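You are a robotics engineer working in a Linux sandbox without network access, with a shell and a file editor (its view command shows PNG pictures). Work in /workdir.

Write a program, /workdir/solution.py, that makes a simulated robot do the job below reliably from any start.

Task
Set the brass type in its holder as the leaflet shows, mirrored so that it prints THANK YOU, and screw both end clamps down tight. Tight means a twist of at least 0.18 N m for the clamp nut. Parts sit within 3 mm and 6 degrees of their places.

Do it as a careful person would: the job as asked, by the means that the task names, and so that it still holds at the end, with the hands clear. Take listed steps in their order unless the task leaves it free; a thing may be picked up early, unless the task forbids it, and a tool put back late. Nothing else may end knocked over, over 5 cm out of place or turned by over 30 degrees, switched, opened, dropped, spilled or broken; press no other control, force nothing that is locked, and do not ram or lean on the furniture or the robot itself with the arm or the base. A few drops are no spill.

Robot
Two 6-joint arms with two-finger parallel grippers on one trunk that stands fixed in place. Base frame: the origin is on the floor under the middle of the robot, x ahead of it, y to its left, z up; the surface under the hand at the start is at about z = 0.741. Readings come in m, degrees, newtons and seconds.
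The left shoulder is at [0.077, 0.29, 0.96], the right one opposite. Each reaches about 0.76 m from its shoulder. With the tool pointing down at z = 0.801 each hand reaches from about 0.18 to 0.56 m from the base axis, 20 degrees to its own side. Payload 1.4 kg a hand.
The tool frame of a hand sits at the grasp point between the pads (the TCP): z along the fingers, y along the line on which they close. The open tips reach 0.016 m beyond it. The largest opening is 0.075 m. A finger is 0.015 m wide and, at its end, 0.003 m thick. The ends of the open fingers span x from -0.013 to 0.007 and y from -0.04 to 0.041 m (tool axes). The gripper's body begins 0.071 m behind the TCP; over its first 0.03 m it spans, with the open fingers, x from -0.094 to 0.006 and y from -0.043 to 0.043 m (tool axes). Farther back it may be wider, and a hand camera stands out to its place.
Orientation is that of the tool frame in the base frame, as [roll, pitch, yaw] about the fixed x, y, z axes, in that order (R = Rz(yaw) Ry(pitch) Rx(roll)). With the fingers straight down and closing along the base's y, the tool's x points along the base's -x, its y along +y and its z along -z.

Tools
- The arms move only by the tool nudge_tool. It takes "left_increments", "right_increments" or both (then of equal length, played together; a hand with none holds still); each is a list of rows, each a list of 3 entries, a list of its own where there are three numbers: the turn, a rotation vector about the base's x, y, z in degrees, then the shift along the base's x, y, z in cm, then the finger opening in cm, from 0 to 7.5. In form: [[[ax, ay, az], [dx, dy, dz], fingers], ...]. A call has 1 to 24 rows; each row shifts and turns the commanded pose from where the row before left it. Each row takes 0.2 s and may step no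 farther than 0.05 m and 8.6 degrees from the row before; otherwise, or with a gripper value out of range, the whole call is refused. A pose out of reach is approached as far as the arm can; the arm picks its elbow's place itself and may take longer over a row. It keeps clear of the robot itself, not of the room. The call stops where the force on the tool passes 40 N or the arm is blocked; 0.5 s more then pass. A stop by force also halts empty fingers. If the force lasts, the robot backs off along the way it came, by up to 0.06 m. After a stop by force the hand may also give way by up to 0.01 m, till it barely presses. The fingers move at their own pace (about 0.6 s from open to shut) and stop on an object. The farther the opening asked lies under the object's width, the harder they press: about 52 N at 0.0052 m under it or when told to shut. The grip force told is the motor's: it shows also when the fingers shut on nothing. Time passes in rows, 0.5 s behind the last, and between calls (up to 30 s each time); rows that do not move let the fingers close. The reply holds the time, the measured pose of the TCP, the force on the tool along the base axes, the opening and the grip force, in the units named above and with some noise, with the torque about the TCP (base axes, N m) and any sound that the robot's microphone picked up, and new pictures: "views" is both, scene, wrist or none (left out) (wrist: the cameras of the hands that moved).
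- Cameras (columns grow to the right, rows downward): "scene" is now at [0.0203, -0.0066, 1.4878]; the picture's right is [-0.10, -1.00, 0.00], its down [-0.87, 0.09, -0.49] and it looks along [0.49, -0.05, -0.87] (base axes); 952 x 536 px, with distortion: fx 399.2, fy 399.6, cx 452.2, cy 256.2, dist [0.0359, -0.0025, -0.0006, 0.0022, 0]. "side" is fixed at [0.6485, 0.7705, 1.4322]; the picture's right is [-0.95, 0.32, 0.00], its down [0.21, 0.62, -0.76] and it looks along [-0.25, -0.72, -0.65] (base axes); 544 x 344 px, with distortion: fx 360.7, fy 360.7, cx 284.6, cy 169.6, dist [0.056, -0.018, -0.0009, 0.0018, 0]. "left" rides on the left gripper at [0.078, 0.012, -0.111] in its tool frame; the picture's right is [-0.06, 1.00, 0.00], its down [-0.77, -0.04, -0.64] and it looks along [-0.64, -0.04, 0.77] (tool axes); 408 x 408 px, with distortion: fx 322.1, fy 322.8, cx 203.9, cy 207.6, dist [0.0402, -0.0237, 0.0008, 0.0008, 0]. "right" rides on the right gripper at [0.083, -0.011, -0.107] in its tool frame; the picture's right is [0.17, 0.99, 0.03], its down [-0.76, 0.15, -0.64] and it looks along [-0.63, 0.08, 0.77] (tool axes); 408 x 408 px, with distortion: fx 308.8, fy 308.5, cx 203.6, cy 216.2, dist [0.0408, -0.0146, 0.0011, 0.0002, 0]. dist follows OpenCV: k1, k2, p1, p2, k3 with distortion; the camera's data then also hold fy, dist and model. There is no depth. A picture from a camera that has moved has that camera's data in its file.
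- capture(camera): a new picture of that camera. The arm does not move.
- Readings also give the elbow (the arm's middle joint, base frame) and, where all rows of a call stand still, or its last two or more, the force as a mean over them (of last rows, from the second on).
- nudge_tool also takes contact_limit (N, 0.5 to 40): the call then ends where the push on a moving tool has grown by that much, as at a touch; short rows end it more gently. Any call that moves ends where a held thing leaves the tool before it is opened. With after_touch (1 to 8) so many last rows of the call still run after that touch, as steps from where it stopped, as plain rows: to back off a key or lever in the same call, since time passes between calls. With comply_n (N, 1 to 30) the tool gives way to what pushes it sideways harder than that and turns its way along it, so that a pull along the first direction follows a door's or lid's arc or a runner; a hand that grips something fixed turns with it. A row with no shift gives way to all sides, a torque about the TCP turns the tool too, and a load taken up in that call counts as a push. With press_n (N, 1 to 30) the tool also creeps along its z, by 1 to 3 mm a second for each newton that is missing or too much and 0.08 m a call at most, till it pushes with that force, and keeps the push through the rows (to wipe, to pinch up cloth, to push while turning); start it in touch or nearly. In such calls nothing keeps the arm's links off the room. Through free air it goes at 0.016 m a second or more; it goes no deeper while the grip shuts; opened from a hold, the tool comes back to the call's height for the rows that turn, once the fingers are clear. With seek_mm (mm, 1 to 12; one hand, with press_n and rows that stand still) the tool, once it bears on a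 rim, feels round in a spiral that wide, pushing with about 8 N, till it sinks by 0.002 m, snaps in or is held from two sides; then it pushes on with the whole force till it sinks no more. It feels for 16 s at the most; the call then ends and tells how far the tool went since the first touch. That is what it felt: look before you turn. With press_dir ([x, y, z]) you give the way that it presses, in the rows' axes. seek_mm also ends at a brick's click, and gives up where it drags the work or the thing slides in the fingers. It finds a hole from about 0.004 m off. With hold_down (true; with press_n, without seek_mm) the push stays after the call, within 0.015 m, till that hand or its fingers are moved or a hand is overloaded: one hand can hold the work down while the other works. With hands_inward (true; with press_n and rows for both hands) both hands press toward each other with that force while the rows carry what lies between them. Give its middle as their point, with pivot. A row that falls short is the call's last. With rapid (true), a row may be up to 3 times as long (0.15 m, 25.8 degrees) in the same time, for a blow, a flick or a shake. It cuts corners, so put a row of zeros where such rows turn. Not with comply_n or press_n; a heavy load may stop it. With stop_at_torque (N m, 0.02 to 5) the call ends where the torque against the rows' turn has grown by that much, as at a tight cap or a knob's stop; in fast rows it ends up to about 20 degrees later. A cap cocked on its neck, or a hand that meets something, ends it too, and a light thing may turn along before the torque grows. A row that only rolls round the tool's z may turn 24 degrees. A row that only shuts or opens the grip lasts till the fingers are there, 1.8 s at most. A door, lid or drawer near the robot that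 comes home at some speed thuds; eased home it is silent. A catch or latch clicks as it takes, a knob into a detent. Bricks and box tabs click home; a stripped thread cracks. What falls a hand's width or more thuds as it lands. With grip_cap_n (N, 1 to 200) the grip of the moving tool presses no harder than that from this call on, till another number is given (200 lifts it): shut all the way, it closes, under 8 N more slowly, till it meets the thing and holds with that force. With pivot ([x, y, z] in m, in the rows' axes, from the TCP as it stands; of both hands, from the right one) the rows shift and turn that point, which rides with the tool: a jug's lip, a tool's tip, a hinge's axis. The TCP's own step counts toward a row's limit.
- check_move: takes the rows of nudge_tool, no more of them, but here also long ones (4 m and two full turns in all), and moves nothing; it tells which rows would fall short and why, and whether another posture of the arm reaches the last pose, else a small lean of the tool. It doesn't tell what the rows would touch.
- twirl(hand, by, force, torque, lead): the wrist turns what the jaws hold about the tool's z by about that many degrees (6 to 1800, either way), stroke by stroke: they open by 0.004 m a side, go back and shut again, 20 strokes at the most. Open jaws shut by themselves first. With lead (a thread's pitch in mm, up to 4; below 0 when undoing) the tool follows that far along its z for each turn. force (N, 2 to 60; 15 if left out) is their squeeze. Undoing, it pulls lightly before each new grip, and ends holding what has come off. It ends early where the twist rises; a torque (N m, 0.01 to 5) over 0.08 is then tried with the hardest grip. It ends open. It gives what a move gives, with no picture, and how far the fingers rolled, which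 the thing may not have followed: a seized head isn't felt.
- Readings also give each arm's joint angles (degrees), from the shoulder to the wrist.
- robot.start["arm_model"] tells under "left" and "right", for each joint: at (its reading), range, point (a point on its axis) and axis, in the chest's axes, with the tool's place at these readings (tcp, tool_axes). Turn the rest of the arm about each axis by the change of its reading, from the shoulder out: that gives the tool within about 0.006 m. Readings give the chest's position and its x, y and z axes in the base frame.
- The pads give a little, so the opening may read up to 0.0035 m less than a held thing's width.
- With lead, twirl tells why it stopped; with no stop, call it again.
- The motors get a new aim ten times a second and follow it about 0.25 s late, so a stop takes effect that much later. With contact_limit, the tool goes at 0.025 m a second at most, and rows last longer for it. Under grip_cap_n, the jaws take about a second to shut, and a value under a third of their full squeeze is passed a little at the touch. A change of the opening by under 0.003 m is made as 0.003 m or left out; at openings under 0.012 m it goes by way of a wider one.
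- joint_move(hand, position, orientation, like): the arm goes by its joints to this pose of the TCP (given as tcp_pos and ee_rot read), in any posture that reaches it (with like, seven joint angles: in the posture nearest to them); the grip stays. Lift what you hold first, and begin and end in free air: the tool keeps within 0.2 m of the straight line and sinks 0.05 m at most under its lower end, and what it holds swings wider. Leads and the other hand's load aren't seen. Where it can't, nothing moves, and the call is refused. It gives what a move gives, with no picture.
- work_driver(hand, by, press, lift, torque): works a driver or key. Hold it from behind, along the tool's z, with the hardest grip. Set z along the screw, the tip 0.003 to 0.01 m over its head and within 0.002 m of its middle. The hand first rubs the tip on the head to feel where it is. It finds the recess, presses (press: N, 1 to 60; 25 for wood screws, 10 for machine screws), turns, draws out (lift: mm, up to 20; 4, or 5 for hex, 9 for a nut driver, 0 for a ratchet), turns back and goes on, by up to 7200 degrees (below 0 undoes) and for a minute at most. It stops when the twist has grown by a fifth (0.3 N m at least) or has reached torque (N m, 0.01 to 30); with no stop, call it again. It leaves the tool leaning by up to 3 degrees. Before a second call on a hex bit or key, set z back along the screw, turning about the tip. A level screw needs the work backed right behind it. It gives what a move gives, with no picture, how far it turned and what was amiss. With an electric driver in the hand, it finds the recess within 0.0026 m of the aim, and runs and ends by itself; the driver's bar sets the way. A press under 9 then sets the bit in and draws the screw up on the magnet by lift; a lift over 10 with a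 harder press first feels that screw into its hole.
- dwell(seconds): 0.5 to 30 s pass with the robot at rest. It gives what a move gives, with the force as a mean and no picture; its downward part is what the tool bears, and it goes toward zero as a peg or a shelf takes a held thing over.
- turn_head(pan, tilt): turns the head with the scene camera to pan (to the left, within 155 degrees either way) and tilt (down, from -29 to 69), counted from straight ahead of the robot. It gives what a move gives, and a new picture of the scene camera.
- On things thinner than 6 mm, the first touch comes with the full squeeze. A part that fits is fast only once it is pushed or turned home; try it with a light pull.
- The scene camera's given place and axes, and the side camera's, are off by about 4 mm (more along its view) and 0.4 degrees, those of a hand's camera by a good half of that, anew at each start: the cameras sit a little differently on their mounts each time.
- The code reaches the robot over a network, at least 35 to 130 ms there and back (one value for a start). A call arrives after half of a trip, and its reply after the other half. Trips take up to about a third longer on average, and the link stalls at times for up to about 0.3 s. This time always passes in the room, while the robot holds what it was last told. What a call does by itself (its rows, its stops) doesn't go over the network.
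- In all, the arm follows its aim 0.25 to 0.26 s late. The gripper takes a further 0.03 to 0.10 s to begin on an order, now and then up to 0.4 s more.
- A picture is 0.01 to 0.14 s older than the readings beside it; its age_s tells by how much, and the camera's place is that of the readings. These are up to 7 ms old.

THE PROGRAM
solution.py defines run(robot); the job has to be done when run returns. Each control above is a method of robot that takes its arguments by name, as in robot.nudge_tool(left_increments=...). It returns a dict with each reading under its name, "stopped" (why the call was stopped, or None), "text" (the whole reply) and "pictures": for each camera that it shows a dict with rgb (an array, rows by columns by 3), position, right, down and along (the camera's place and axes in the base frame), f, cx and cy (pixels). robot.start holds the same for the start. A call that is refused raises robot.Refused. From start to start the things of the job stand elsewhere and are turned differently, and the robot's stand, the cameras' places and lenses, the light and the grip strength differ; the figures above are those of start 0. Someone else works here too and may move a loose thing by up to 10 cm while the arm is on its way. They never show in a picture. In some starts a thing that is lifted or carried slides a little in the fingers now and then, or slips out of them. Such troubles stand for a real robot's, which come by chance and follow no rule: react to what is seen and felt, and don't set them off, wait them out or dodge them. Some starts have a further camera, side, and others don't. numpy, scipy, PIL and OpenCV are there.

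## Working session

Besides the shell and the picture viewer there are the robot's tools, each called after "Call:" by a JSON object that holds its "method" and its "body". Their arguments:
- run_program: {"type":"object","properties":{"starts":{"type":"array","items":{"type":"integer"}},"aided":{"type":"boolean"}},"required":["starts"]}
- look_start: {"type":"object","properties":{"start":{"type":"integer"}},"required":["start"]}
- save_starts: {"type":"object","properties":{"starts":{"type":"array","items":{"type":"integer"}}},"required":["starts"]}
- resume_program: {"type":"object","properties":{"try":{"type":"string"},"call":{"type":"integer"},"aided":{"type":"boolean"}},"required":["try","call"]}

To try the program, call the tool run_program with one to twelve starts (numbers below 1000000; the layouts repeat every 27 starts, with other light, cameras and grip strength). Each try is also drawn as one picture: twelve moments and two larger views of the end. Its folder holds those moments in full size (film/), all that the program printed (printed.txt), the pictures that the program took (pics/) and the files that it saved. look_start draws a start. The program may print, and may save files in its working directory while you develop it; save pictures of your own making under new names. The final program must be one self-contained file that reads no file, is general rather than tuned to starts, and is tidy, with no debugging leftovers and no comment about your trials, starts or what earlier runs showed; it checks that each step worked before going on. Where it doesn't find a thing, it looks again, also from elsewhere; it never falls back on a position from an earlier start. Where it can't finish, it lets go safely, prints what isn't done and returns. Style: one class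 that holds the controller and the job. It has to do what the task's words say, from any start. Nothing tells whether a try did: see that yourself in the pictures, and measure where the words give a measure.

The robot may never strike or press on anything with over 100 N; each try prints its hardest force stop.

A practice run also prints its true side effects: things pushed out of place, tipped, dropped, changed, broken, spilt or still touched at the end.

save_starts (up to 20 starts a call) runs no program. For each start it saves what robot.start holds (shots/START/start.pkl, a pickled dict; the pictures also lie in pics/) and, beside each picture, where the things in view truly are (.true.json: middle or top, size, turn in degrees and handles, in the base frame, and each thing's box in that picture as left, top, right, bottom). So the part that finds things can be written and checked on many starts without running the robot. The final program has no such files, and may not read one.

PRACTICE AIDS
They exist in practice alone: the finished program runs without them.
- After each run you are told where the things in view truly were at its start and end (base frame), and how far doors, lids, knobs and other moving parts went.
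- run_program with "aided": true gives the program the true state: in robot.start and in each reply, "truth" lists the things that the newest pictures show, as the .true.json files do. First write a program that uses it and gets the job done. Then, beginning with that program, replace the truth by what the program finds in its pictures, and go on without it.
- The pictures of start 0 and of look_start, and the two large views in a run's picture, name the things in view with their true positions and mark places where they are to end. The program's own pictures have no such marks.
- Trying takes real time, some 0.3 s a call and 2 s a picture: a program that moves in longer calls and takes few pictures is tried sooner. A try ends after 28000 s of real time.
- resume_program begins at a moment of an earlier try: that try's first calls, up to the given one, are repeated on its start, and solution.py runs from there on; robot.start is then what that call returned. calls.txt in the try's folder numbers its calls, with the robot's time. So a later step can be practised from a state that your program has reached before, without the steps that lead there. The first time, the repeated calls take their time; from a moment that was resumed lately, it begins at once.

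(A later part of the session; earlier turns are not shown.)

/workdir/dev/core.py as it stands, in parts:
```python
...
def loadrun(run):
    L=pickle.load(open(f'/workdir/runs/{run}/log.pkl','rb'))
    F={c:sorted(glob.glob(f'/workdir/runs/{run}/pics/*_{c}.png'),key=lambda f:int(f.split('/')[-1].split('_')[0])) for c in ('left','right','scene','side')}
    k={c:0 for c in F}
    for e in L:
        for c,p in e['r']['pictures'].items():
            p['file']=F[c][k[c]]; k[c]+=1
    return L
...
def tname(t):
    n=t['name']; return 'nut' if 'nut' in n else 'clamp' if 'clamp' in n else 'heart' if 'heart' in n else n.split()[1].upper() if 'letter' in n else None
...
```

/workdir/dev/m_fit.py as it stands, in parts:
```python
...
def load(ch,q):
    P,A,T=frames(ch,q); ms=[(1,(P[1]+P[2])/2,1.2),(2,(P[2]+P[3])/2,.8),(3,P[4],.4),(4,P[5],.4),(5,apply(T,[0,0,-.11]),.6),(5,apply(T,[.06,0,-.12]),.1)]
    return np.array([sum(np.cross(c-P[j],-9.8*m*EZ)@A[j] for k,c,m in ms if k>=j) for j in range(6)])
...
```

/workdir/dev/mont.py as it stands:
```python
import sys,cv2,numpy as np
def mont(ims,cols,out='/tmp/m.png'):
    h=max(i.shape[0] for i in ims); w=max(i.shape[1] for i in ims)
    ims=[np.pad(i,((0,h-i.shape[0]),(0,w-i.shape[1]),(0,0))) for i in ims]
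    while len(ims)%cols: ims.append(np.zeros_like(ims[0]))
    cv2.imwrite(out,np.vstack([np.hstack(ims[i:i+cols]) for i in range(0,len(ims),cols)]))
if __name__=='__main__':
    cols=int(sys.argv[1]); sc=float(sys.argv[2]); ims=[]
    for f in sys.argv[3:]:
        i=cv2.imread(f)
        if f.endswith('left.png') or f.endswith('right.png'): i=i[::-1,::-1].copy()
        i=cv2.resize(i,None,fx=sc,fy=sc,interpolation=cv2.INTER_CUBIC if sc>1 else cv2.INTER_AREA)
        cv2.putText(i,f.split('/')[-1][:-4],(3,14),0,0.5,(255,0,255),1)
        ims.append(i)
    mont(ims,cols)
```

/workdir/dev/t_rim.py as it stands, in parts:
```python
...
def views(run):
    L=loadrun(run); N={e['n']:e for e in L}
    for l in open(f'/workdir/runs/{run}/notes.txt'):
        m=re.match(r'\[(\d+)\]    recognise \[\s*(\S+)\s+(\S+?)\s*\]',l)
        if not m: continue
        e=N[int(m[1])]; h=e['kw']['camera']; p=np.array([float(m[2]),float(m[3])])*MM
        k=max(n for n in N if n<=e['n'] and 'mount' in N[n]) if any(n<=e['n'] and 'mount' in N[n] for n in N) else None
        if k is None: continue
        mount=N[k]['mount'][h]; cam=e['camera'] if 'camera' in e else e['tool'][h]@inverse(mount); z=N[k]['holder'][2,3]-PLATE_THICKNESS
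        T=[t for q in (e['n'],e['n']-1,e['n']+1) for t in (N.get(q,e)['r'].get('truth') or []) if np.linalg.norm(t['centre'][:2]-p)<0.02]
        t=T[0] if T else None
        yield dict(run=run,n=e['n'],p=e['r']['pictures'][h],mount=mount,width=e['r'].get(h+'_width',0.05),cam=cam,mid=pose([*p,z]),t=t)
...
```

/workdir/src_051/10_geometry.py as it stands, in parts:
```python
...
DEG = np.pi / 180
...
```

Call:
{"method": "run_program", "body": {"starts": [1104,1112,1113,1114,1115,1116,1117,1118,1119,1120,1121,1122], "aided": true}}

```text
start 1104: the program ran to its end; ended at 1465 s after 966 calls; force stops 0; side effects: none; picture: runs/052_start1104/film.png
truly, at the start (base frame, m): letter t type middle [0.311, -0.17, 0.752], turned 137.0 degrees; letter h type middle [0.378, 0.131, 0.752], turned 152.0 degrees; letter a type middle [0.577, -0.178, 0.752], turned 161.0 degrees; letter n type middle [0.549, -0.027, 0.752], turned 54.0 degrees; letter k type middle [0.396, -0.055, 0.752], turned -154.0 degrees; heart type middle [0.554, 0.115, 0.752], turned -172.0 degrees; letter y type middle [0.559, 0.188, 0.752], turned -57.0 degrees; letter o type middle [0.615, 0.069, 0.752], turned 130.0 degrees; letter u type middle [0.337, -0.018, 0.752], turned -1.0 degrees; end clamp middle [0.435, -0.194, 0.745], turned 117.0 degrees; end clamp middle [0.501, -0.351, 0.745], turned 18.0 degrees; clamp nut middle [0.453, 0.27, 0.746], turned 10.0 degrees; clamp nut middle [0.539, 0.056, 0.746], turned 70.0 degrees
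truly, at the end (base frame, m): letter t type middle [0.457, -0.013, 0.764], turned -97.0 degrees; letter h type middle [0.459, 0.004, 0.764], turned 83.0 degrees; letter a type middle [0.461, 0.021, 0.764], turned -97.0 degrees; letter n type middle [0.463, 0.039, 0.764], turned 84.0 degrees; letter k type middle [0.465, 0.057, 0.764], turned -97.0 degrees; heart type middle [0.467, 0.076, 0.764], turned -97.0 degrees; letter y type middle [0.469, 0.098, 0.764], turned -96.0 degrees; letter o type middle [0.472, 0.116, 0.764], turned 84.0 degrees; letter u type middle [0.474, 0.134, 0.764], turned -96.0 degrees; end clamp middle [0.453, -0.046, 0.757], turned -97.0 degrees; end clamp middle [0.478, 0.168, 0.757], turned 84.0 degrees; clamp nut middle [0.479, 0.18, 0.769], turned -88.0 degrees; clamp nut middle [0.452, -0.058, 0.769], turned -106.0 degrees; glitter jar middle [0.622, -0.556, 0.768], turned -119.0 degrees
Setback: the clamp is not where it was
The type is set and both clamps are tight.
calls 966 pics 143 t 1465 real 1429 cpu 46

start 1112: the program ran to its end; ended at 1599 s after 991 calls; force stops 0; side effects: none; picture: runs/052_start1112/film.png
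truly, at the start (base frame, m): letter t type middle [0.428, 0.29, 0.755], turned -108.0 degrees; letter h type middle [0.579, 0.085, 0.755], turned -30.0 degrees; letter a type middle [0.617, 0.33, 0.755], turned 156.0 degrees; letter n type middle [0.536, 0.253, 0.755], turned -135.0 degrees; letter k type middle [0.599, -0.009, 0.755], turned -172.0 degrees; heart type middle [0.538, 0.119, 0.755], turned -149.0 degrees; letter y type middle [0.365, -0.188, 0.755], turned 24.0 degrees; letter o type middle [0.554, 0.186, 0.755], turned -176.0 degrees; letter u type middle [0.333, 0.074, 0.755], turned 95.0 degrees; end clamp middle [0.481, -0.163, 0.749], turned -145.0 degrees; end clamp middle [0.388, 0.182, 0.749], turned 175.0 degrees; clamp nut middle [0.556, -0.272, 0.75], turned 131.0 degrees; clamp nut middle [0.602, -0.128, 0.75], turned 23.0 degrees
truly, at the end (base frame, m): letter t type middle [0.477, 0.035, 0.767], turned -92.0 degrees; letter h type middle [0.477, 0.051, 0.767], turned -92.0 degrees; letter a type middle [0.478, 0.069, 0.767], turned -92.0 degrees; letter n type middle [0.478, 0.087, 0.767], turned -92.0 degrees; letter k type middle [0.48, 0.106, 0.767], turned -92.0 degrees; heart type middle [0.48, 0.124, 0.767], turned -92.0 degrees; letter y type middle [0.481, 0.144, 0.767], turned -92.0 degrees; letter o type middle [0.481, 0.162, 0.767], turned -92.0 degrees; letter u type middle [0.483, 0.18, 0.767], turned -92.0 degrees; end clamp middle [0.475, 0.001, 0.761], turned -93.0 degrees; end clamp middle [0.483, 0.215, 0.761], turned 88.0 degrees; clamp nut middle [0.475, -0.011, 0.773], turned -30.0 degrees; clamp nut middle [0.484, 0.228, 0.773], turned -17.0 degrees
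Setback: the nut is not where it was
The type is set and both clamps are tight.
calls 991 pics 149 t 1599 real 1520 cpu 51

start 1113: the program ran to its end; ended at 1564 s after 1031 calls; force stops 0; side effects: none; picture: runs/052_start1113/film.png
truly, at the start (base frame, m): letter t type middle [0.542, 0.374, 0.746], turned 69.0 degrees; letter h type middle [0.646, 0.335, 0.746], turned -29.0 degrees; letter a type middle [0.423, 0.123, 0.746], turned 171.0 degrees; letter n type middle [0.369, -0.02, 0.746], turned 24.0 degrees; letter k type middle [0.374, 0.403, 0.746], turned -89.0 degrees; heart type middle [0.637, 0.124, 0.746], turned 59.0 degrees; letter y type middle [0.583, 0.106, 0.746], turned 169.0 degrees; letter o type middle [0.559, 0.34, 0.746], turned -67.0 degrees; letter u type middle [0.383, 0.109, 0.746], turned -92.0 degrees; end clamp middle [0.37, -0.128, 0.74], turned 14.0 degrees; end clamp middle [0.419, 0.339, 0.74], turned 61.0 degrees; clamp nut middle [0.501, -0.135, 0.74], turned 47.0 degrees; clamp nut middle [0.697, -0.096, 0.74], turned 103.0 degrees
truly, at the end (base frame, m): letter t type middle [0.531, 0.055, 0.758], turned -90.0 degrees; letter h type middle [0.531, 0.071, 0.758], turned -90.0 degrees; letter a type middle [0.531, 0.089, 0.758], turned -90.0 degrees; letter n type middle [0.531, 0.107, 0.758], turned -90.0 degrees; letter k type middle [0.531, 0.124, 0.758], turned -90.0 degrees; heart type middle [0.531, 0.144, 0.758], turned -90.0 degrees; letter y type middle [0.531, 0.164, 0.758], turned -89.0 degrees; letter o type middle [0.531, 0.182, 0.758], turned 91.0 degrees; letter u type middle [0.531, 0.201, 0.758], turned -90.0 degrees; end clamp middle [0.531, 0.235, 0.752],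 turned 90.0 degrees; end clamp middle [0.531, 0.021, 0.752], turned -91.0 degrees; clamp nut middle [0.53, 0.248, 0.763], turned -8.0 degrees; clamp nut middle [0.531, 0.009, 0.763], turned -66.0 degrees
The type is set and both clamps are tight.
calls 1031 pics 149 t 1564 real 1526 cpu 47

start 1114: the program ran to its end; ended at 510 s after 331 calls; force stops 0; side effects: none; picture: runs/052_start1114/film.png
truly, at the start (base frame, m): letter t type middle [0.604, 0.18, 0.747], turned -2.0 degrees; letter h type middle [0.484, 0.16, 0.747], turned 134.0 degrees; letter a type middle [0.406, -0.01, 0.747], turned -74.0 degrees; letter n type middle [0.699, -0.086, 0.747], turned -98.0 degrees; letter k type middle [0.572, 0.247, 0.747], turned 173.0 degrees; heart type middle [0.384, 0.271, 0.747], turned 106.0 degrees; letter y type middle [0.449, 0.097, 0.747], turned -43.0 degrees; letter o type middle [0.456, -0.032, 0.747], turned -147.0 degrees; letter u type middle [0.53, 0.33, 0.747], turned -145.0 degrees; end clamp middle [0.488, 0.046, 0.74], turned -43.0 degrees; end clamp middle [0.68, 0.005, 0.74], turned 58.0 degrees; clamp nut middle [0.518, -0.294, 0.741], turned -87.0 degrees; clamp nut middle [0.411, 0.38, 0.741], turned 12.0 degrees
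truly, at the end (base frame, m): letter t type middle [0.604, 0.18, 0.747], turned -2.0 degrees; letter h type middle [0.484, 0.16, 0.747], turned 134.0 degrees; letter a type middle [0.406, -0.01, 0.747], turned -74.0 degrees; letter n type middle [0.325, 0.001, 0.747], turned 45.0 degrees; letter k type middle [0.572, 0.247, 0.747], turned 173.0 degrees; heart type middle [0.384, 0.271, 0.747], turned 106.0 degrees; letter y type middle [0.449, 0.097, 0.747], turned -43.0 degrees; letter o type middle [0.456, -0.032, 0.747], turned -147.0 degrees; letter u type middle [0.53, 0.33, 0.747], turned -145.0 degrees; end clamp middle [0.488, 0.046, 0.74], turned -43.0 degrees; end clamp middle [0.563, -0.032, 0.752], turned -87.0 degrees; clamp nut middle [0.615, -0.07, 0.741], turned -83.0 degrees; clamp nut middle [0.411, 0.38, 0.741], turned 12.0 degrees
Setback: the nut was not gripped
Setback: the nut was not gripped
Setback: the nut was not gripped
Setback: the nut was not gripped
Setback: the nut was not gripped
Setback: the nut was not gripped
Setback: the nut was not gripped
Setback: the nut was not gripped
Not done: nut, T, H, A, N, K, heart, Y, O, U, clamp, nut
calls 331 pics 64 t 510 real 512 cpu 31

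start 1115: the program ran to its end; ended at 2112 s after 1349 calls; force stops 0; side effects: none; picture: runs/052_start1115/film.png
truly, at the start (base frame, m): letter t type middle [0.695, -0.02, 0.753], turned 56.0 degrees; letter h type middle [0.571, -0.057, 0.753], turned 4.0 degrees; letter a type middle [0.478, 0.292, 0.753], turned 24.0 degrees; letter n type middle [0.55, 0.035, 0.753], turned 6.0 degrees; letter k type middle [0.378, -0.095, 0.753], turned 120.0 degrees; heart type middle [0.571, -0.18, 0.753], turned 38.0 degrees; letter y type middle [0.366, 0.054, 0.753], turned 128.0 degrees; letter o type middle [0.516, 0.168, 0.753], turned -70.0 degrees; letter u type middle [0.394, 0.241, 0.753], turned 104.0 degrees; end clamp middle [0.569, -0.383, 0.746], turned 156.0 degrees; end clamp middle [0.539, 0.277, 0.746], turned -139.0 degrees; clamp nut middle [0.413, -0.211, 0.747], turned -16.0 degrees; clamp nut middle [0.503, -0.393, 0.747], turned 163.0 degrees; proof card middle [0.725, -0.271, 0.848], turned -93.0 degrees
truly, at the end (base frame, m): letter t type middle [0.479, -0.075, 0.765], turned -92.0 degrees; letter h type middle [0.48, -0.058, 0.765], turned 88.0 degrees; letter a type middle [0.481, -0.04, 0.765], turned -92.0 degrees; letter n type middle [0.481, -0.022, 0.765], turned -92.0 degrees; letter k type middle [0.482, -0.005, 0.765], turned -92.0 degrees; heart type middle [0.482, 0.014, 0.765], turned -92.0 degrees; letter y type middle [0.482, 0.034, 0.765], turned -91.0 degrees; letter o type middle [0.483, 0.055, 0.765], turned -92.0 degrees; letter u type middle [0.484, 0.073, 0.765], turned -92.0 degrees; end clamp middle [0.478, -0.108, 0.758], turned -91.0 degrees; end clamp middle [0.484, 0.107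, 0.758], turned 88.0 degrees; clamp nut middle [0.478, -0.121, 0.77], turned 163.0 degrees; clamp nut middle [0.484, 0.118, 0.77], turned 73.0 degrees
Setback: stopped in row 7 (right hand): the held thing left the tool; the commanded pose is now the measured one
Setback: the U is not where it was
The type is set and both clamps are tight.
calls 1349 pics 223 t 2112 real 1938 cpu 67

start 1116: the program ran to its end; ended at 1848 s after 1226 calls; force stops 0; side effects: none; picture: runs/052_start1116/film.png
truly, at the start (base frame, m): letter t type middle [0.628, 0.182, 0.743], turned 36.0 degrees; letter h type middle [0.448, 0.338, 0.743], turned 159.0 degrees; letter a type middle [0.267, -0.108, 0.743], turned -46.0 degrees; letter n type middle [0.429, 0.129, 0.743], turned -136.0 degrees; letter k type middle [0.474, 0.49, 0.743], turned 160.0 degrees; heart type middle [0.646, 0.294, 0.743], turned 134.0 degrees; letter y type middle [0.616, 0.103, 0.743], turned 140.0 degrees; letter o type middle [0.548, 0.412, 0.743], turned 36.0 degrees; letter u type middle [0.565, -0.098, 0.743], turned -11.0 degrees; end clamp middle [0.552, -0.227, 0.736], turned -10.0 degrees; end clamp middle [0.562, 0.289, 0.736], turned 105.0 degrees; clamp nut middle [0.615, 0.033, 0.737], turned 51.0 degrees; clamp nut middle [0.374, 0.087, 0.737], turned 29.0 degrees
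truly, at the end (base frame, m): letter t type middle [0.499, 0.0, 0.755], turned -96.0 degrees; letter h type middle [0.501, 0.016, 0.755], turned 84.0 degrees; letter a type middle [0.502, 0.034, 0.755], turned -96.0 degrees; letter n type middle [0.504, 0.052, 0.755], turned 84.0 degrees; letter k type middle [0.506, 0.069, 0.755], turned -95.0 degrees; heart type middle [0.508, 0.087, 0.755], turned -95.0 degrees; letter y type middle [0.51, 0.107, 0.755], turned -95.0 degrees; letter o type middle [0.512, 0.126, 0.755], turned 85.0 degrees; letter u type middle [0.514, 0.146, 0.755], turned -97.0 degrees; end clamp middle [0.517, 0.18, 0.748], turned 83.0 degrees; end clamp middle [0.496, -0.033, 0.748], turned -96.0 degrees; clamp nut middle [0.519, 0.192, 0.76], turned -41.0 degrees; clamp nut middle [0.494, -0.046, 0.76], turned 172.0 degrees; glitter jar middle [0.669, -0.531, 0.752], turned -74.0 degrees
The type is set and both clamps are tight.
calls 1226 pics 166 t 1848 real 1764 cpu 57

start 1117: the program ran to its end; ended at 1568 s after 1018 calls; force stops 0; side effects: none; picture: runs/052_start1117/film.png
truly, at the start (base frame, m): letter t type middle [0.556, 0.156, 0.759], turned 125.0 degrees; letter h type middle [0.578, -0.007, 0.759], turned -147.0 degrees; letter a type middle [0.312, 0.038, 0.759], turned -41.0 degrees; letter n type middle [0.376, 0.391, 0.759], turned 104.0 degrees; letter k type middle [0.339, 0.297, 0.759], turned 83.0 degrees; heart type middle [0.359, 0.129, 0.759], turned 164.0 degrees; letter y type middle [0.44, 0.259, 0.759], turned -131.0 degrees; letter o type middle [0.571, 0.086, 0.759], turned 141.0 degrees; letter u type middle [0.528, 0.206, 0.759], turned -14.0 degrees; end clamp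 middle [0.265, -0.131, 0.752], turned -151.0 degrees; end clamp middle [0.503, 0.061, 0.752], turned -37.0 degrees; clamp nut middle [0.564, 0.444, 0.753], turned -96.0 degrees; clamp nut middle [0.512, -0.265, 0.753], turned 121.0 degrees; leaflet middle [0.74, 0.335, 0.88], turned -84.0 degrees
truly, at the end (base frame, m): letter t type middle [0.442, 0.008, 0.771], turned -84.0 degrees; letter h type middle [0.44, 0.025, 0.771], turned -84.0 degrees; letter a type middle [0.438, 0.044, 0.771], turned -84.0 degrees; letter n type middle [0.436, 0.061, 0.771], turned -84.0 degrees; letter k type middle [0.434, 0.078, 0.771], turned -84.0 degrees; heart type middle [0.432, 0.098, 0.771], turned -84.0 degrees; letter y type middle [0.43, 0.118, 0.771], turned -83.0 degrees; letter o type middle [0.428, 0.136, 0.771], turned 97.0 degrees; letter u type middle [0.426, 0.154, 0.771], turned -84.0 degrees; end clamp middle [0.422, 0.189, 0.764], turned 96.0 degrees; end clamp middle [0.445, -0.025, 0.764], turned -84.0 degrees; clamp nut middle [0.421, 0.201, 0.776], turned 143.0 degrees; clamp nut middle [0.446, -0.037, 0.776], turned -39.0 degrees
The type is set and both clamps are tight.
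calls 1018 pics 147 t 1568 real 1548 cpu 47

start 1118: the program ran to its end; ended at 1889 s after 1314 calls; force stops 0; side effects: none; picture: runs/052_start1118/film.png
truly, at the start (base frame, m): letter t type middle [0.423, -0.152, 0.744], turned -30.0 degrees; letter h type middle [0.398, 0.048, 0.744], turned -90.0 degrees; letter a type middle [0.484, -0.193, 0.744], turned -137.0 degrees; letter n type middle [0.671, 0.053, 0.744], turned -146.0 degrees; letter k type middle [0.631, 0.075, 0.744], turned 137.0 degrees; heart type middle [0.545, 0.131, 0.744], turned -68.0 degrees; letter y type middle [0.363, -0.1, 0.744], turned -167.0 degrees; letter o type middle [0.582, -0.304, 0.744], turned -51.0 degrees; letter u type middle [0.692, -0.249, 0.744], turned 24.0 degrees; end clamp middle [0.459, -0.107, 0.738], turned 106.0 degrees; end clamp middle [0.622, -0.137, 0.738], turned -6.0 degrees; clamp nut middle [0.536, -0.48, 0.738], turned 46.0 degrees; clamp nut middle [0.541, 0.242, 0.738], turned 46.0 degrees
truly, at the end (base frame, m): letter t type middle [0.548, -0.138, 0.756], turned -86.0 degrees; letter h type middle [0.547, -0.121, 0.756], turned -86.0 degrees; letter a type middle [0.545, -0.104, 0.756], turned -86.0 degrees; letter n type middle [0.544, -0.086, 0.756], turned -86.0 degrees; letter k type middle [0.543, -0.069, 0.756], turned -86.0 degrees; heart type middle [0.542, -0.05, 0.756], turned -86.0 degrees; letter y type middle [0.541, -0.029, 0.756], turned -86.0 degrees; letter o type middle [0.539, -0.01, 0.756], turned 94.0 degrees; letter u type middle [0.538, 0.01, 0.756], turned -86.0 degrees; end clamp middle [0.55, -0.171, 0.75], turned -86.0 degrees; end clamp middle [0.535, 0.044, 0.75], turned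 94.0 degrees; clamp nut middle [0.551, -0.183, 0.761], turned -83.0 degrees; clamp nut middle [0.535, 0.055, 0.761], turned -62.0 degrees
The type is set and both clamps are tight.
calls 1314 pics 170 t 1889 real 1855 cpu 58

start 1119: the program ran to its end; ended at 1891 s after 1302 calls; force stops 0; side effects: none; picture: runs/052_start1119/film.png
truly, at the start (base frame, m): letter t type middle [0.465, -0.002, 0.749], turned 127.0 degrees; letter h type middle [0.706, 0.021, 0.749], turned 133.0 degrees; letter a type middle [0.384, -0.001, 0.749], turned -121.0 degrees; letter n type middle [0.651, 0.283, 0.749], turned -75.0 degrees; letter k type middle [0.555, -0.167, 0.749], turned -80.0 degrees; heart type middle [0.645, 0.146, 0.749], turned -129.0 degrees; letter y type middle [0.418, 0.298, 0.749], turned 111.0 degrees; letter o type middle [0.513, -0.305, 0.749], turned 126.0 degrees; letter u type middle [0.6, 0.299, 0.749], turned -168.0 degrees; end clamp middle [0.505, -0.398, 0.742], turned 85.0 degrees; end clamp middle [0.453, 0.083, 0.742], turned -151.0 degrees; clamp nut middle [0.486, 0.373, 0.743], turned 103.0 degrees; clamp nut middle [0.394, -0.21, 0.743], turned 157.0 degrees
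truly, at the end (base frame, m): letter t type middle [0.539, -0.058, 0.761], turned -95.0 degrees; letter h type middle [0.54, -0.042, 0.761], turned 85.0 degrees; letter a type middle [0.541, -0.024, 0.761], turned -95.0 degrees; letter n type middle [0.544, -0.004, 0.761], turned -96.0 degrees; letter k type middle [0.545, 0.013, 0.761], turned -95.0 degrees; heart type middle [0.547, 0.032, 0.761], turned -95.0 degrees; letter y type middle [0.549, 0.052, 0.761], turned -95.0 degrees; letter o type middle [0.551, 0.071, 0.761], turned -95.0 degrees; letter u type middle [0.552, 0.089, 0.761], turned -95.0 degrees; end clamp middle [0.536, -0.092, 0.754], turned -95.0 degrees; end clamp middle [0.555, 0.123, 0.754], turned 85.0 degrees; clamp nut middle [0.556, 0.134, 0.766], turned 12.0 degrees; clamp nut middle [0.534, -0.104, 0.766], turned -71.0 degrees
The type is set and both clamps are tight.
calls 1302 pics 179 t 1891 real 1833 cpu 65

start 1120: the program ran to its end; ended at 1654 s after 1057 calls; force stops 0; side effects: none; picture: runs/052_start1120/film.png
truly, at the start (base frame, m): letter t type middle [0.551, -0.04, 0.743], turned -19.0 degrees; letter h type middle [0.581, 0.217, 0.743], turned 169.0 degrees; letter a type middle [0.59, -0.289, 0.743], turned -13.0 degrees; letter n type middle [0.537, -0.137, 0.743], turned 17.0 degrees; letter k type middle [0.557, 0.137, 0.743], turned 25.0 degrees; heart type middle [0.534, 0.076, 0.743], turned 13.0 degrees; letter y type middle [0.328, -0.075, 0.743], turned 80.0 degrees; letter o type middle [0.574, -0.004, 0.743], turned 24.0 degrees; letter u type middle [0.32, 0.031, 0.743], turned 95.0 degrees; end clamp middle [0.593, -0.104, 0.737], turned 25.0 degrees; end clamp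 middle [0.431, 0.302, 0.737], turned -125.0 degrees; clamp nut middle [0.521, -0.293, 0.738], turned -168.0 degrees; clamp nut middle [0.349, -0.019, 0.738], turned 49.0 degrees
truly, at the end (base frame, m): letter t type middle [0.445, -0.039, 0.755], turned -94.0 degrees; letter h type middle [0.446, -0.023, 0.755], turned 86.0 degrees; letter a type middle [0.448, -0.005, 0.755], turned -94.0 degrees; letter n type middle [0.449, 0.013, 0.755], turned 85.0 degrees; letter k type middle [0.45, 0.032, 0.755], turned -94.0 degrees; heart type middle [0.452, 0.051, 0.755], turned -94.0 degrees; letter y type middle [0.453, 0.07, 0.755], turned -94.0 degrees; letter o type middle [0.454, 0.089, 0.755], turned 86.0 degrees; letter u type middle [0.456, 0.107, 0.755], turned -93.0 degrees; end clamp middle [0.458, 0.141, 0.749], turned 87.0 degrees; end clamp middle [0.442, -0.072, 0.749], turned -94.0 degrees; clamp nut middle [0.459, 0.154, 0.761], turned 99.0 degrees; clamp nut middle [0.441, -0.084, 0.761], turned -164.0 degrees; glitter jar middle [0.627, -0.559, 0.753], turned -150.0 degrees
The type is set and both clamps are tight.
calls 1057 pics 158 t 1654 real 1593 cpu 55

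start 1121: the program ran to its end; ended at 1689 s after 1077 calls; force stops 0; side effects: none; picture: runs/052_start1121/film.png
truly, at the start (base frame, m): letter t type middle [0.638, 0.343, 0.755], turned 99.0 degrees; letter h type middle [0.327, -0.001, 0.755], turned -42.0 degrees; letter a type middle [0.539, -0.058, 0.755], turned 46.0 degrees; letter n type middle [0.604, 0.104, 0.755], turned -154.0 degrees; letter k type middle [0.548, 0.059, 0.755], turned 167.0 degrees; heart type middle [0.389, 0.027, 0.755], turned 174.0 degrees; letter y type middle [0.593, -0.346, 0.755], turned 155.0 degrees; letter o type middle [0.456, 0.367, 0.755], turned -98.0 degrees; letter u type middle [0.315, -0.068, 0.755], turned -1.0 degrees; end clamp middle [0.431, -0.236, 0.749], turned 74.0 degrees; end clamp middle [0.523, 0.17, 0.749], turned -61.0 degrees; clamp nut middle [0.316, 0.14, 0.75], turned 100.0 degrees; clamp nut middle [0.417, -0.303, 0.75], turned 4.0 degrees; proof card middle [0.728, -0.236, 0.85], turned -93.0 degrees
truly, at the end (base frame, m): letter t type middle [0.451, -0.009, 0.767], turned -93.0 degrees; letter h type middle [0.452, 0.007, 0.767], turned 87.0 degrees; letter a type middle [0.452, 0.025, 0.767], turned -93.0 degrees; letter n type middle [0.453, 0.043, 0.767], turned 87.0 degrees; letter k type middle [0.454, 0.06, 0.767], turned -93.0 degrees; heart type middle [0.455, 0.079, 0.767], turned -93.0 degrees; letter y type middle [0.456, 0.1, 0.767], turned -92.0 degrees; letter o type middle [0.457, 0.119, 0.767], turned -93.0 degrees; letter u type middle [0.458, 0.138, 0.767], turned -92.0 degrees; end clamp middle [0.459, 0.172, 0.761], turned 88.0 degrees; end clamp middle [0.449, -0.043, 0.761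], turned -93.0 degrees; clamp nut middle [0.459, 0.184, 0.773], turned 12.0 degrees; clamp nut middle [0.449, -0.055, 0.773], turned -148.0 degrees
The type is set and both clamps are tight.
calls 1077 pics 156 t 1688 real 1625 cpu 49

start 1122: the program ran to its end; ended at 1493 s after 991 calls; force stops 0; side effects: none; picture: runs/052_start1122/film.png
truly, at the start (base frame, m): letter t type middle [0.504, 0.357, 0.752], turned 118.0 degrees; letter h type middle [0.531, -0.263, 0.752], turned -51.0 degrees; letter a type middle [0.569, 0.316, 0.752], turned -42.0 degrees; letter n type middle [0.604, 0.073, 0.752], turned 148.0 degrees; letter k type middle [0.496, 0.056, 0.752], turned -59.0 degrees; heart type middle [0.567, 0.043, 0.752], turned -53.0 degrees; letter y type middle [0.515, 0.137, 0.752], turned -135.0 degrees; letter o type middle [0.452, -0.166, 0.752], turned 132.0 degrees; letter u type middle [0.377, -0.046, 0.752], turned 16.0 degrees; end clamp middle [0.36, 0.097, 0.746], turned -135.0 degrees; end clamp middle [0.492, 0.257, 0.746], turned 67.0 degrees; clamp nut middle [0.513, -0.033, 0.746], turned 70.0 degrees; clamp nut middle [0.324, -0.183, 0.746], turned -83.0 degrees; leaflet middle [0.752, 0.277, 0.873], turned -89.0 degrees
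truly, at the end (base frame, m): letter t type middle [0.443, -0.04, 0.764], turned -87.0 degrees; letter h type middle [0.442, -0.024, 0.764], turned 93.0 degrees; letter a type middle [0.44, -0.005, 0.764], turned -86.0 degrees; letter n type middle [0.439, 0.013, 0.764], turned 94.0 degrees; letter k type middle [0.438, 0.031, 0.764], turned -86.0 degrees; heart type middle [0.437, 0.05, 0.764], turned -87.0 degrees; letter y type middle [0.435, 0.069, 0.764], turned -87.0 degrees; letter o type middle [0.434, 0.088, 0.764], turned -87.0 degrees; letter u type middle [0.433, 0.107, 0.764], turned -86.0 degrees; end clamp middle [0.445, -0.073, 0.758], turned -87.0 degrees; end clamp middle [0.431, 0.141, 0.758], turned 94.0 degrees; clamp nut middle [0.43, 0.153, 0.769], turned -49.0 degrees; clamp nut middle [0.446, -0.086, 0.769], turned 111.0 degrees
The type is set and both clamps are tight.
calls 991 pics 140 t 1493 real 1472 cpu 42
```

```bash
cd /workdir/runs/052_start1114 && grep -n "MOVE\|SETBACK\|width\|grasp error\|SWEEP\|RESCUE\|SITS" notes.txt | cut -c1-170; N=$(grep -n "MOVE nut" notes.txt | head -1 | cut -d: -f1); sed -n "$N,$((N+32))p" notes.txt | cut -c1-170
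```

```text
59:[55] MOVE N right 270.0 51.0 -7.0 False 10.34
68:[65]   grasp error [-1.1  0.5  0.1 -0.1  0.   0.4]
69:[66]   width 16.6 17.6
81:[82] MOVE clamp right 345.0 51.0 -7.0 False 11.52
92:[95]   grasp error [ 1.8  0.8  0.6 -0.  -0.1 -0.1]
93:[96]   width 19.4 20.7
108:[111] MOVE clamp left 0.0 47.0 0.0 True 7.53
118:[125]   grasp error [-0.4 -0.6 -0.8 -0.  -0.  -0.1]
119:[126]   width 19.8 20.7
156:[163] SITS clamp [-1.   0.1  0.   0.   0.  -0.2]
158:[163] MOVE nut right 90.0 29.0 0.0 True 4.52
169:[178]   grasp error [-0.2  0.1  1.5 -0.2 -0.6 -0.1]
170:[179]   width 24.8 25.4
263:[270] SETBACK the nut was not gripped
269:[278] SETBACK the nut was not gripped
275:[286] SETBACK the nut was not gripped
281:[294] SETBACK the nut was not gripped
287:[302] SETBACK the nut was not gripped
293:[310] SETBACK the nut was not gripped
299:[318] SETBACK the nut was not gripped
305:[326] SETBACK the nut was not gripped
[163] MOVE nut right 90.0 29.0 0.0 True 4.52
[169]     fit track nut 1.00 48 [-1.7 -0.8 -0.4  0.3  0.5 -0. ]
[171]     fit track nut 1.00 48 [-0.5  0.2 -0.6  0.4  0.4  0. ]
[171]      lower [-0.7  1.   6.3] [-0.6  0.8  0.3 -0.5 -0.6 -0.1]
[172]      lower [-1.4 -0.7  4.3] [-0.3  0.7  0.1 -0.5 -0.1 -0.1]
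[173]      lower [-1.8 -0.7  2.2] [-0.4  0.6  0.2 -0.8 -0.6 -0.1]
[174]      lower [ 2.  -0.9  1.9] [-0.4  0.7  0.3 -0.3 -0.7 -0. ]
[175]      lower [ 1.2 -0.2  0.9] [-0.4  0.7  0.3 -0.3 -0.7 -0. ]
[176]      lower [ 1.7 -0.6  0.7] [-0.4  0.8  0.4 -0.3 -0.8 -0. ]
[177]      lower [1.4 1.3 0.2] [-0.4  0.7  0.4 -0.1 -0.3 -0.1]
[178]      lower [-0.1  1.1 -1.1] [-0.4  0.5  0.4 -0.2  0.1  0.1]
[178]   grasp error [-0.2  0.1  1.5 -0.2 -0.6 -0.1]
[179]   width 24.8 25.4
[180]     fit grip 1.00 36 [ 0.   0.4 -0.2  0.1  0.2  0. ]
[180]   moved by closing [-0.1  0.  -0.  -0.   0.1  0. ]
[184]     fit grip 1.00 36 [-0.  -0.  -0.  -0.3 -0.   0. ]
[184]     fit holder 0.98 192 [ 0.2  1.5  0.  -0.1  0.   0. ]
[186]     fit grip 1.00 36 [ 0.   0.  -0.  -0.2 -0.   0. ]
[186]     fit holder 0.99 177 [-0.   0.1 -0.1 -0.1  0.1  0.2]
[186]   over [-1.5  0.6 16.8 -0.2  0.2  0.2]
[186]      lower [-0.5  1.6  9.8] [-0.6  0.4  0.9 -0.9 -0.4 -0.1]
[187]      lower [-0.9 -0.8  7.8] [-0.4  0.4  0.8 -1.  -0.  -0. ]
[188]      lower [-0.4 -0.6  6.9] [-0.4  0.5  0.6 -0.8 -0.3 -0. ]
[189]      lower [-0.6 -0.8  6.2] [-0.4  0.6  0.6 -1.  -0.5 -0. ]
[190]      lower [-0.4 -0.6  5. ] [-0.4  0.8  0.3 -0.8 -0.6 -0. ]
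[191]      lower [-0.5 -0.4  2.6] [-0.4  0.6  0.6 -1.  -0.7 -0.1]
[192]      lower [1.2 1.1 0.6] [-0.4  0.6  0.3 -0.3 -0.2 -0. ]
[192]      lower [1.2 1.1 9.1] [-0.4  0.6  0.3 -0.3 -0.2 -0. ]
[193]      lower [1.2 0.3 8.5] [-0.3  0.5  0.6 -0.5  0.3  0.1]
[194]      lower [0.7 0.1 7.8] [-0.3  0.6  0.5 -0.4  0.3  0. ]
[195]      lower [0.8 0.1 7.9] [-0.3  0.6  0.9 -0.8  0.3  0. ]
[196]      lower [0.7 0.1 7.7] [-0.3  0.6  1.2 -1.1  0.3  0. ]
[197]   touched down [0.5 0.8 0.7 0.1 0.4 0.3]
```

```bash
cd /workdir/runs/052_start1114 && sed -n "191,268p" notes.txt | grep -v "lower" | cut -c1-150; cd /workdir/dev; cat show.py; python3 - <<'EOF'
from core import *
L=loadrun('052_start1114')
for e in L:
    if 180<=e['n']<=275 and e['r'].get('truth') and e['r']['pictures']:
        print(e['n'],[(tname(t),t['centre'],t['yaw'],t['tilt']) for t in e['r']['truth'] if tname(t) in('nut','clamp') and t['centre'][1]<0])
EOF
```

```text
[198]   stroke 89.98 [ 3.4  1.4  4.1  0.6 -0.9  0. ] 0.01 24.1
[199]   pulled [ 1.3  0.7  7.2  0.  -0.1 -0. ]
[203]     fit grip 1.00 35 [ 0.1  1.1  1.   1.9  0.  -0. ]
[203]    SLID [ 0.1  1.1  1.   1.9  0.  -0. ]
[203]     fit holder 0.98 194 [-0.4  0.4 -0.2 -0.   0.   0.1]
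[205]     fit grip 0.97 34 [ 0.   0.2 -0.1  0.3 -0.   0. ]
[205]     fit holder 0.99 172 [ 0.7  0.8  0.2 -0.1 -0.  -0. ]
[205]   over [-1.4 -0.8 15.7 -0.2  0.3  0.1]
[219]   touched down [-0.2 -1.1  1.4 -0.3 -0.2  0. ]
[220]   stroke 89.74 [-1.2  1.7  5.9 -0.2  0.3  0.3] 0.07 24.5
[221]   pulled [ 2.4  1.7 14.8  0.3 -0.4 -0.1]
[225]     fit grip 1.00 36 [ 0.  -0.  -0.   4.7  0.1  0. ]
[225]    SLID [ 0.  -0.  -0.   4.7  0.1  0. ]
[225]     fit holder 1.00 183 [-0.3  0.4  0.  -0.1  0.1  0.1]
[227]     fit grip 0.97 36 [ 0.   0.3 -0.2  0.2  0.1  0. ]
[227]     fit holder 0.98 154 [-0.1  1.3  0.7  0.  -0.  -0. ]
[227]   over [-0.4  0.9 17.7  0.2 -0.1  0.2]
[241]   touched down [-0.2 -1.   2.1 -0.9 -0.1 -0.3]
[242]   stroke 89.73 [-0.8  2.8  7.3  0.2 -0.   0.3] 0.07 24.1
[243]   pulled [ 0.7  0.4  9.5  0.  -0.1 -0.3]
[247]     fit grip 0.94 35 [ 0.  -0.2  0.3  6.2 -0.2  0. ]
[247]    SLID [ 0.  -0.2  0.3  6.2 -0.2  0. ]
[247]     fit holder 0.99 160 [-0.3  1.5  2.1  0.1 -0.  -0. ]
[249]     fit grip 0.89 35 [ 0.   0.   0.1  0.2 -0.1 -0. ]
[249]     fit holder 0.80 124 [-0.7  4.   5.3  0.4  0.1  0.7]
[249]   over [-2.6 -1.2 14.6  0.7 -0.7 -0.2]
[260]   touched down [ 0.5  0.4  2.5  0.6 -1.7 -0.7]
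[261]   stroke 89.64 [ 1.3  0.9  7.1  1.5 -3.   0.3] 0.07 24.1
[262]   pulled [-1.6  1.3  3.6 -0.2  0.2 -0.1]
[264] STROKES right 180.0 36.0 135.0
[268]     fit holder 0.95 246 [-1.7 -0.5  0.2 -0.5  0.2 -0. ]
[269]   regrip [-0.7  0.5  0.8 -0.1  0.1 -0.3]
[270] SETBACK the nut was not gripped
[270] CHECKPOINT advance nut
[272] CHECKPOINT advance nut
[272] STROKES right 180.0 36.0 135.0
[276]     fit holder 0.96 247 [-0.9  0.2  0.  -0.4  0.1 -0. ]
[277]   regrip [-0.9  1.1 -1.1 -0.1  0.4 -0.1]
# show.py run cols scale n1 n2 ... [crop=r]
from core import *
run,cols,sc=sys.argv[1],int(sys.argv[2]),float(sys.argv[3]); L={e['n']:e for e in loadrun(run)}; ims=[]
crop=[int(a[5:]) for a in sys.argv if a.startswith('crop=')]; plain='plain' in sys.argv
ns=[]
for a in sys.argv[4:]:
    if a[0].isdigit(): ns+=[int(a)] if '-' not in a else [n for n in range(int(a.split('-')[0]),int(a.split('-')[1])+1) if n in L and L[n]['r']['pictures']]
for n in ns:
    e=L[n]
    for h,p in e['r']['pictures'].items():
        i=cv2.resize(cv2.imread(p['file']),None,fx=sc,fy=sc,interpolation=cv2.INTER_CUBIC if sc>1 else cv2.INTER_AREA)
        for f in [] if plain else e['fits']:
            for u,k in zip(f['px'],f['w']): cv2.circle(i,tuple(np.round(((u+.5)*sc-.5)*16).astype(int)),10,(255,0,255) if k>.2 else (255,255,0),-1,cv2.LINE_AA,4)
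        if h!='scene':
            if crop and 'mount' in e:
                u=((project(make_view(pic(p)),apply(e['mount'][h],TIP*EZ))+.5)*sc).astype(int); r=int(crop[0]*sc); i=np.pad(i,((r,r),(r,r),(0,0)))[u[1]:u[1]+2*r,u[0]:u[0]+2*r]
            i=i[::-1,::-1].copy()
        cv2.putText(i,f"{n} "+' '.join(f"{f['tag'].split()[-1]}:{f['share']:.2f}" for f in e['fits']),(3,14),0,.45,(0,255,255),1); ims.append(i)
mont(ims,cols)
180 [('clamp', [0.563, -0.032, 0.752], -87.0, 0), ('nut', [0.518, -0.294, 0.741], -87.0, 0)]
184 [('clamp', [0.563, -0.032, 0.752], -87.0, 0), ('nut', [0.562, -0.044, 0.798], -113.0, 0)]
186 [('clamp', [0.563, -0.032, 0.752], -87.0, 0), ('nut', [0.562, -0.043, 0.781], -113.0, 0)]
203 [('clamp', [0.563, -0.032, 0.752], -87.0, 0), ('nut', [0.564, -0.043, 0.797], -103.0, 3)]
205 [('clamp', [0.563, -0.032, 0.752], -87.0, 0), ('nut', [0.563, -0.043, 0.779], -103.0, 1)]
225 [('clamp', [0.563, -0.032, 0.752], -87.0, 0), ('nut', [0.563, -0.044, 0.796], -97.0, 6)]
227 [('clamp', [0.563, -0.032, 0.752], -87.0, 0), ('nut', [0.564, -0.042, 0.78], -97.0, 2)]
247 [('clamp', [0.563, -0.032, 0.752], -87.0, 0), ('nut', [0.562, -0.045, 0.79], -102.0, 8)]
249 [('clamp', [0.563, -0.032, 0.752], -87.0, 0), ('nut', [0.561, -0.049, 0.776], -102.0, 3)]
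268 [('clamp', [0.563, -0.032, 0.752], -87.0, 0), ('nut', [0.615, -0.07, 0.741], -83.0, 0)]
```

```bash
cd /workdir/dev && cat > t_start.py <<'EOF'
from core import *
import re,os
np.set_printoptions(precision=1,suppress=True)
rows=[]
for d in sorted(glob.glob('/workdir/runs/0[345]*_start*')):
    if not os.path.exists(d+'/log.pkl') or int(d.split('/')[-1][:3])<int(sys.argv[1]): continue
    txt=open(d+'/notes.txt').read().splitlines(); L=None; cur=None
    vec=lambda l:np.array(re.findall(r'\[([^\]]*)\]',l)[1].split(),float)
    for i,l in enumerate(txt):
        if 'MOVE' in l: mv=l.split()[3:6]; cur=None
        if 'touched down' in l: td=vec(l)
        if ' stroke ' in l: st=vec(l); sw=float(l.split()[2])
        if 'pulled' in l:
            if L is None: L={e['n']:e for e in pickle.load(open(d+'/log.pkl','rb'))}
            n=int(l[1:l.index(']')])
            if cur is None: cur=[d.split('/')[-1].replace('start',''),mv,[]]; rows.append(cur)
            cur[2].append((td[:3],st[:3],vec(l)[2],round(L[n-2]['q'][mv[0]][2]/DEG),round(L[n-1]['q'][mv[0]][2]/DEG),round(sw)))
import collections
print(collections.Counter(len(r[2]) for r in rows))
print('final pull',np.percentile([r[2][-1][2] for r in rows],[0,10,50,90,97,100]))
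print('elbow start (single)',np.percentile([r[2][0][3] for r in rows if len(r[2])==1],[0,5,10,25,50,90]),'td',np.percentile([np.hypot(*r[2][0][0][:2]) for r in rows if len(r[2])==1],[50,90,100]),np.percentile([r[2][0][0][2] for r in rows if len(r[2])==1],[0,10,50,90,100]))
for r in rows:
    if len(r[2])>1 or r[2][0][3]<48 or r[2][-1][2]>2.5:
        print(r[0],r[1])
        for a in r[2]: print('     ',*a)
EOF
python3 t_start.py 36
```

```text
Counter({1: 117, 2: 6, 4: 1})
final pull [0.4 0.8 1.4 2.  2.3 3.6]
elbow start (single) [ 42.  46.  48.  61.  81. 100.] td [0.5 1.1 1.4] [-2.3 -1.3 -0.5  0.4  2. ]
037_147 ['right', '90.0', '22.0']
      [0.9 0.5 0.1] [-1.3  1.5  5. ] 1.4 45 44 120
037_147 ['left', '315.0', '15.0']
      [-0.1 -0.5 -1.3] [ 2.6 -0.2  3.1] 3.0 52 39 164
037_51 ['left', '345.0', '22.0']
      [-0.9  0.5 -0.4] [0.3 0.4 3.5] 1.1 43 43 119
037_52 ['right', '135.0', '15.0']
      [1.2 0.3 1.2] [0.4 0.8 4.2] 6.2 75 62 194
      [-1.1 -0.2  0.7] [0.6 1.2 3. ] 1.7 67 64 194
037_52 ['left', '345.0', '15.0']
      [-0.6 -0.4  0.4] [-0.   0.4  4.5] 7.8 101 94 195
      [-0.8 -0.   0.2] [0.4 0.8 3.6] 0.4 94 96 194
037_54 ['right', '150.0', '15.0']
      [1.2 0.5 2. ] [0.6 0.  5. ] 6.8 96 87 195
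      [-0.3 -0.3  1.7] [0.3 0.4 3.5] 1.7 91 89 195
039_147 ['right', '105.0', '22.0']
      [ 0.6  0.9 -0.8] [ 0.6 -0.   2. ] 0.9 47 47 119
039_39 ['right', '90.0', '22.0']
      [ 0.4  0.6 -0.7] [ 0.2 -1.1  2.7] 0.8 46 46 120
039_58 ['left', '345.0', '15.0']
      [-0.4  0.2  0.9] [ 0.4 -1.   4.7] 7.7 90 79 195
      [-0.3  0.   0.5] [0.4 0.2 3.9] 0.8 81 83 194
042_39 ['right', '105.0', '22.0']
      [ 0.5  0.4 -0.7] [0.6 1.1 2.9] 0.7 47 47 120
042_78 ['left', '330.0', '22.0']
      [ 0.2 -0.8  0.1] [ 0.3 -0.3  3.7] 1.3 42 42 120
046_1011 ['right', '105.0', '22.0']
      [ 0.4  1.2 -0.8] [ 0.2 -0.1  2.3] 0.9 46 46 120
046_1038 ['right', '90.0', '22.0']
      [0.3 0.3 0. ] [ 0.2 -0.   3.2] 0.8 46 47 120
046_1038 ['left', '300.0', '15.0']
      [-0.1 -0.8 -1.1] [ 0.6 -0.7  1. ] 2.3 47 43 135
052_1114 ['right', '90.0', '29.0']
      [0.5 0.8 0.7] [3.4 1.4 4.1] 7.2 60 51 90
      [-0.2 -1.1  1.4] [-1.2  1.7  5.9] 14.8 58 46 90
      [-0.2 -1.   2.1] [-0.8  2.8  7.3] 9.5 46 36 90
      [0.5 0.4 2.5] [1.3 0.9 7.1] 3.6 27 28 90
052_1118 ['left', '285.0', '22.0']
      [-0.5 -0.7 -1.3] [-1.  -0.1  1.8] 1.4 44 44 120
052_1119 ['right', '105.0', '22.0']
      [ 0.2 -0.1 -1. ] [-0.5  1.3  2.3] 0.8 47 47 120
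052_1122 ['right', '120.0', '15.0']
      [1.  0.3 1.4] [ 0.5 -0.3  4.5] 7.1 89 80 195
      [0.8 0.1 1.1] [ 0.9 -0.3  3.6] 0.7 81 81 195
052_1122 ['left', '345.0', '29.0']
      [-0.9 -0.2  1.3] [ 0.3 -0.5  4.9] 9.2 120 90 194
      [0.4 0.4 0.5] [0.5 0.4 3.1] 0.9 113 92 194
```

```bash
cd /workdir/runs && grep -h "TIGHT" 03[6-9]_*/notes.txt 04*/notes.txt 05*/notes.txt | awk '{print int($3)}' | sort -n | tr '\n' ' '; echo; grep -h "TIGHT" 052*/notes.txt | cut -c1-90; python3 - <<'EOF'
import glob,re,numpy as np
# the largest twists seen while the nut still ran free
v=[]
for f in glob.glob('/workdir/runs/0[45]*/notes.txt'):
    prev=None
    for l in open(f):
        if ' twist ' in l:
            a=l.split(); cur=(float(a[2]),float(a[4]))
            if cur[0]<1900 and prev and abs(cur[0]-prev[0]-3)<0.1: v.append(min(cur[1],prev[1]))
            prev=cur
print(len(v),sorted(v)[-8:])
EOF
```

```text
1933 1966 1967 1968 1970 1970 1970 1971 1972 1972 1973 1973 1975 1975 1975 1975 1975 1975 1976 1976 1976 1976 1976 1977 1977 1977 1977 1978 1978 1978 1978 1979 1979 1979 1979 1979 1980 1980 1980 1980 1980 1980 1980 1980 1980 1981 1981 1981 1981 1981 1981 1981 1981 1982 1982 1982 1982 1982 1983 1983 1983 1983 1983 1983 1983 1984 1984 1984 1984 1984 1984 1985 1985 1985 1986 1986 1986 1986 1986 1986 1987 1987 1987 1987 1987 1987 1988 1988 1988 1989 1989 1989 1990 1990 1990 1990 1990 1990 1991 1992 1992 1992 1993 1993 1994 1994 1994 1995 1997 1997 1998 1998 1999 2000 2001 2002 2002 2002 2010 2012 2016 2079 2087 
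[242] TIGHT 1971.13 [16. 34. 41.]
[929] TIGHT 1991.11 [30. 42. 46.]
[213] TIGHT 1975.66 [24. 37. 38.]
[954] TIGHT 1978.69 [17. 23. 29. 40. 46.]
[292] TIGHT 2016.62 [23. 37. 31. 36. 40.]
[999] TIGHT 2000.26 [33. 53. 61.]
[271] TIGHT 1994.0 [17. 29. 33. 30. 22. 21. 31. 36. 44.]
[1312] TIGHT 1981.33 [19. 23. 33. 35. 43.]
[311] TIGHT 1988.85 [20. 36. 40.]
[1189] TIGHT 1980.55 [25. 41. 48.]
[219] TIGHT 1990.9 [21. 29. 33. 34. 43.]
[981] TIGHT 1976.52 [21. 35. 36.]
[319] TIGHT 1982.72 [18. 28. 29. 39. 45.]
[1277] TIGHT 1978.4 [25. 32. 42. 45.]
[348] TIGHT 1981.33 [22. 29. 33. 45. 49.]
[1265] TIGHT 1970.18 [23. 24. 34. 36.]
[256] TIGHT 1977.62 [24. 37. 39.]
[1020] TIGHT 1979.01 [22. 30. 44. 47.]
[220] TIGHT 1973.1 [18. 38. 40.]
[1040] TIGHT 1977.55 [17. 24. 31. 38. 45.]
[243] TIGHT 1988.35 [26. 31. 32. 31. 18. 26. 38. 45.]
[954] TIGHT 2010.55 [19. 29. 31. 16. 29. 37. 38.]Traceback (most recent call last):
  File "<stdin>", line 8, in <module>
ValueError: could not convert string to float: '['
```

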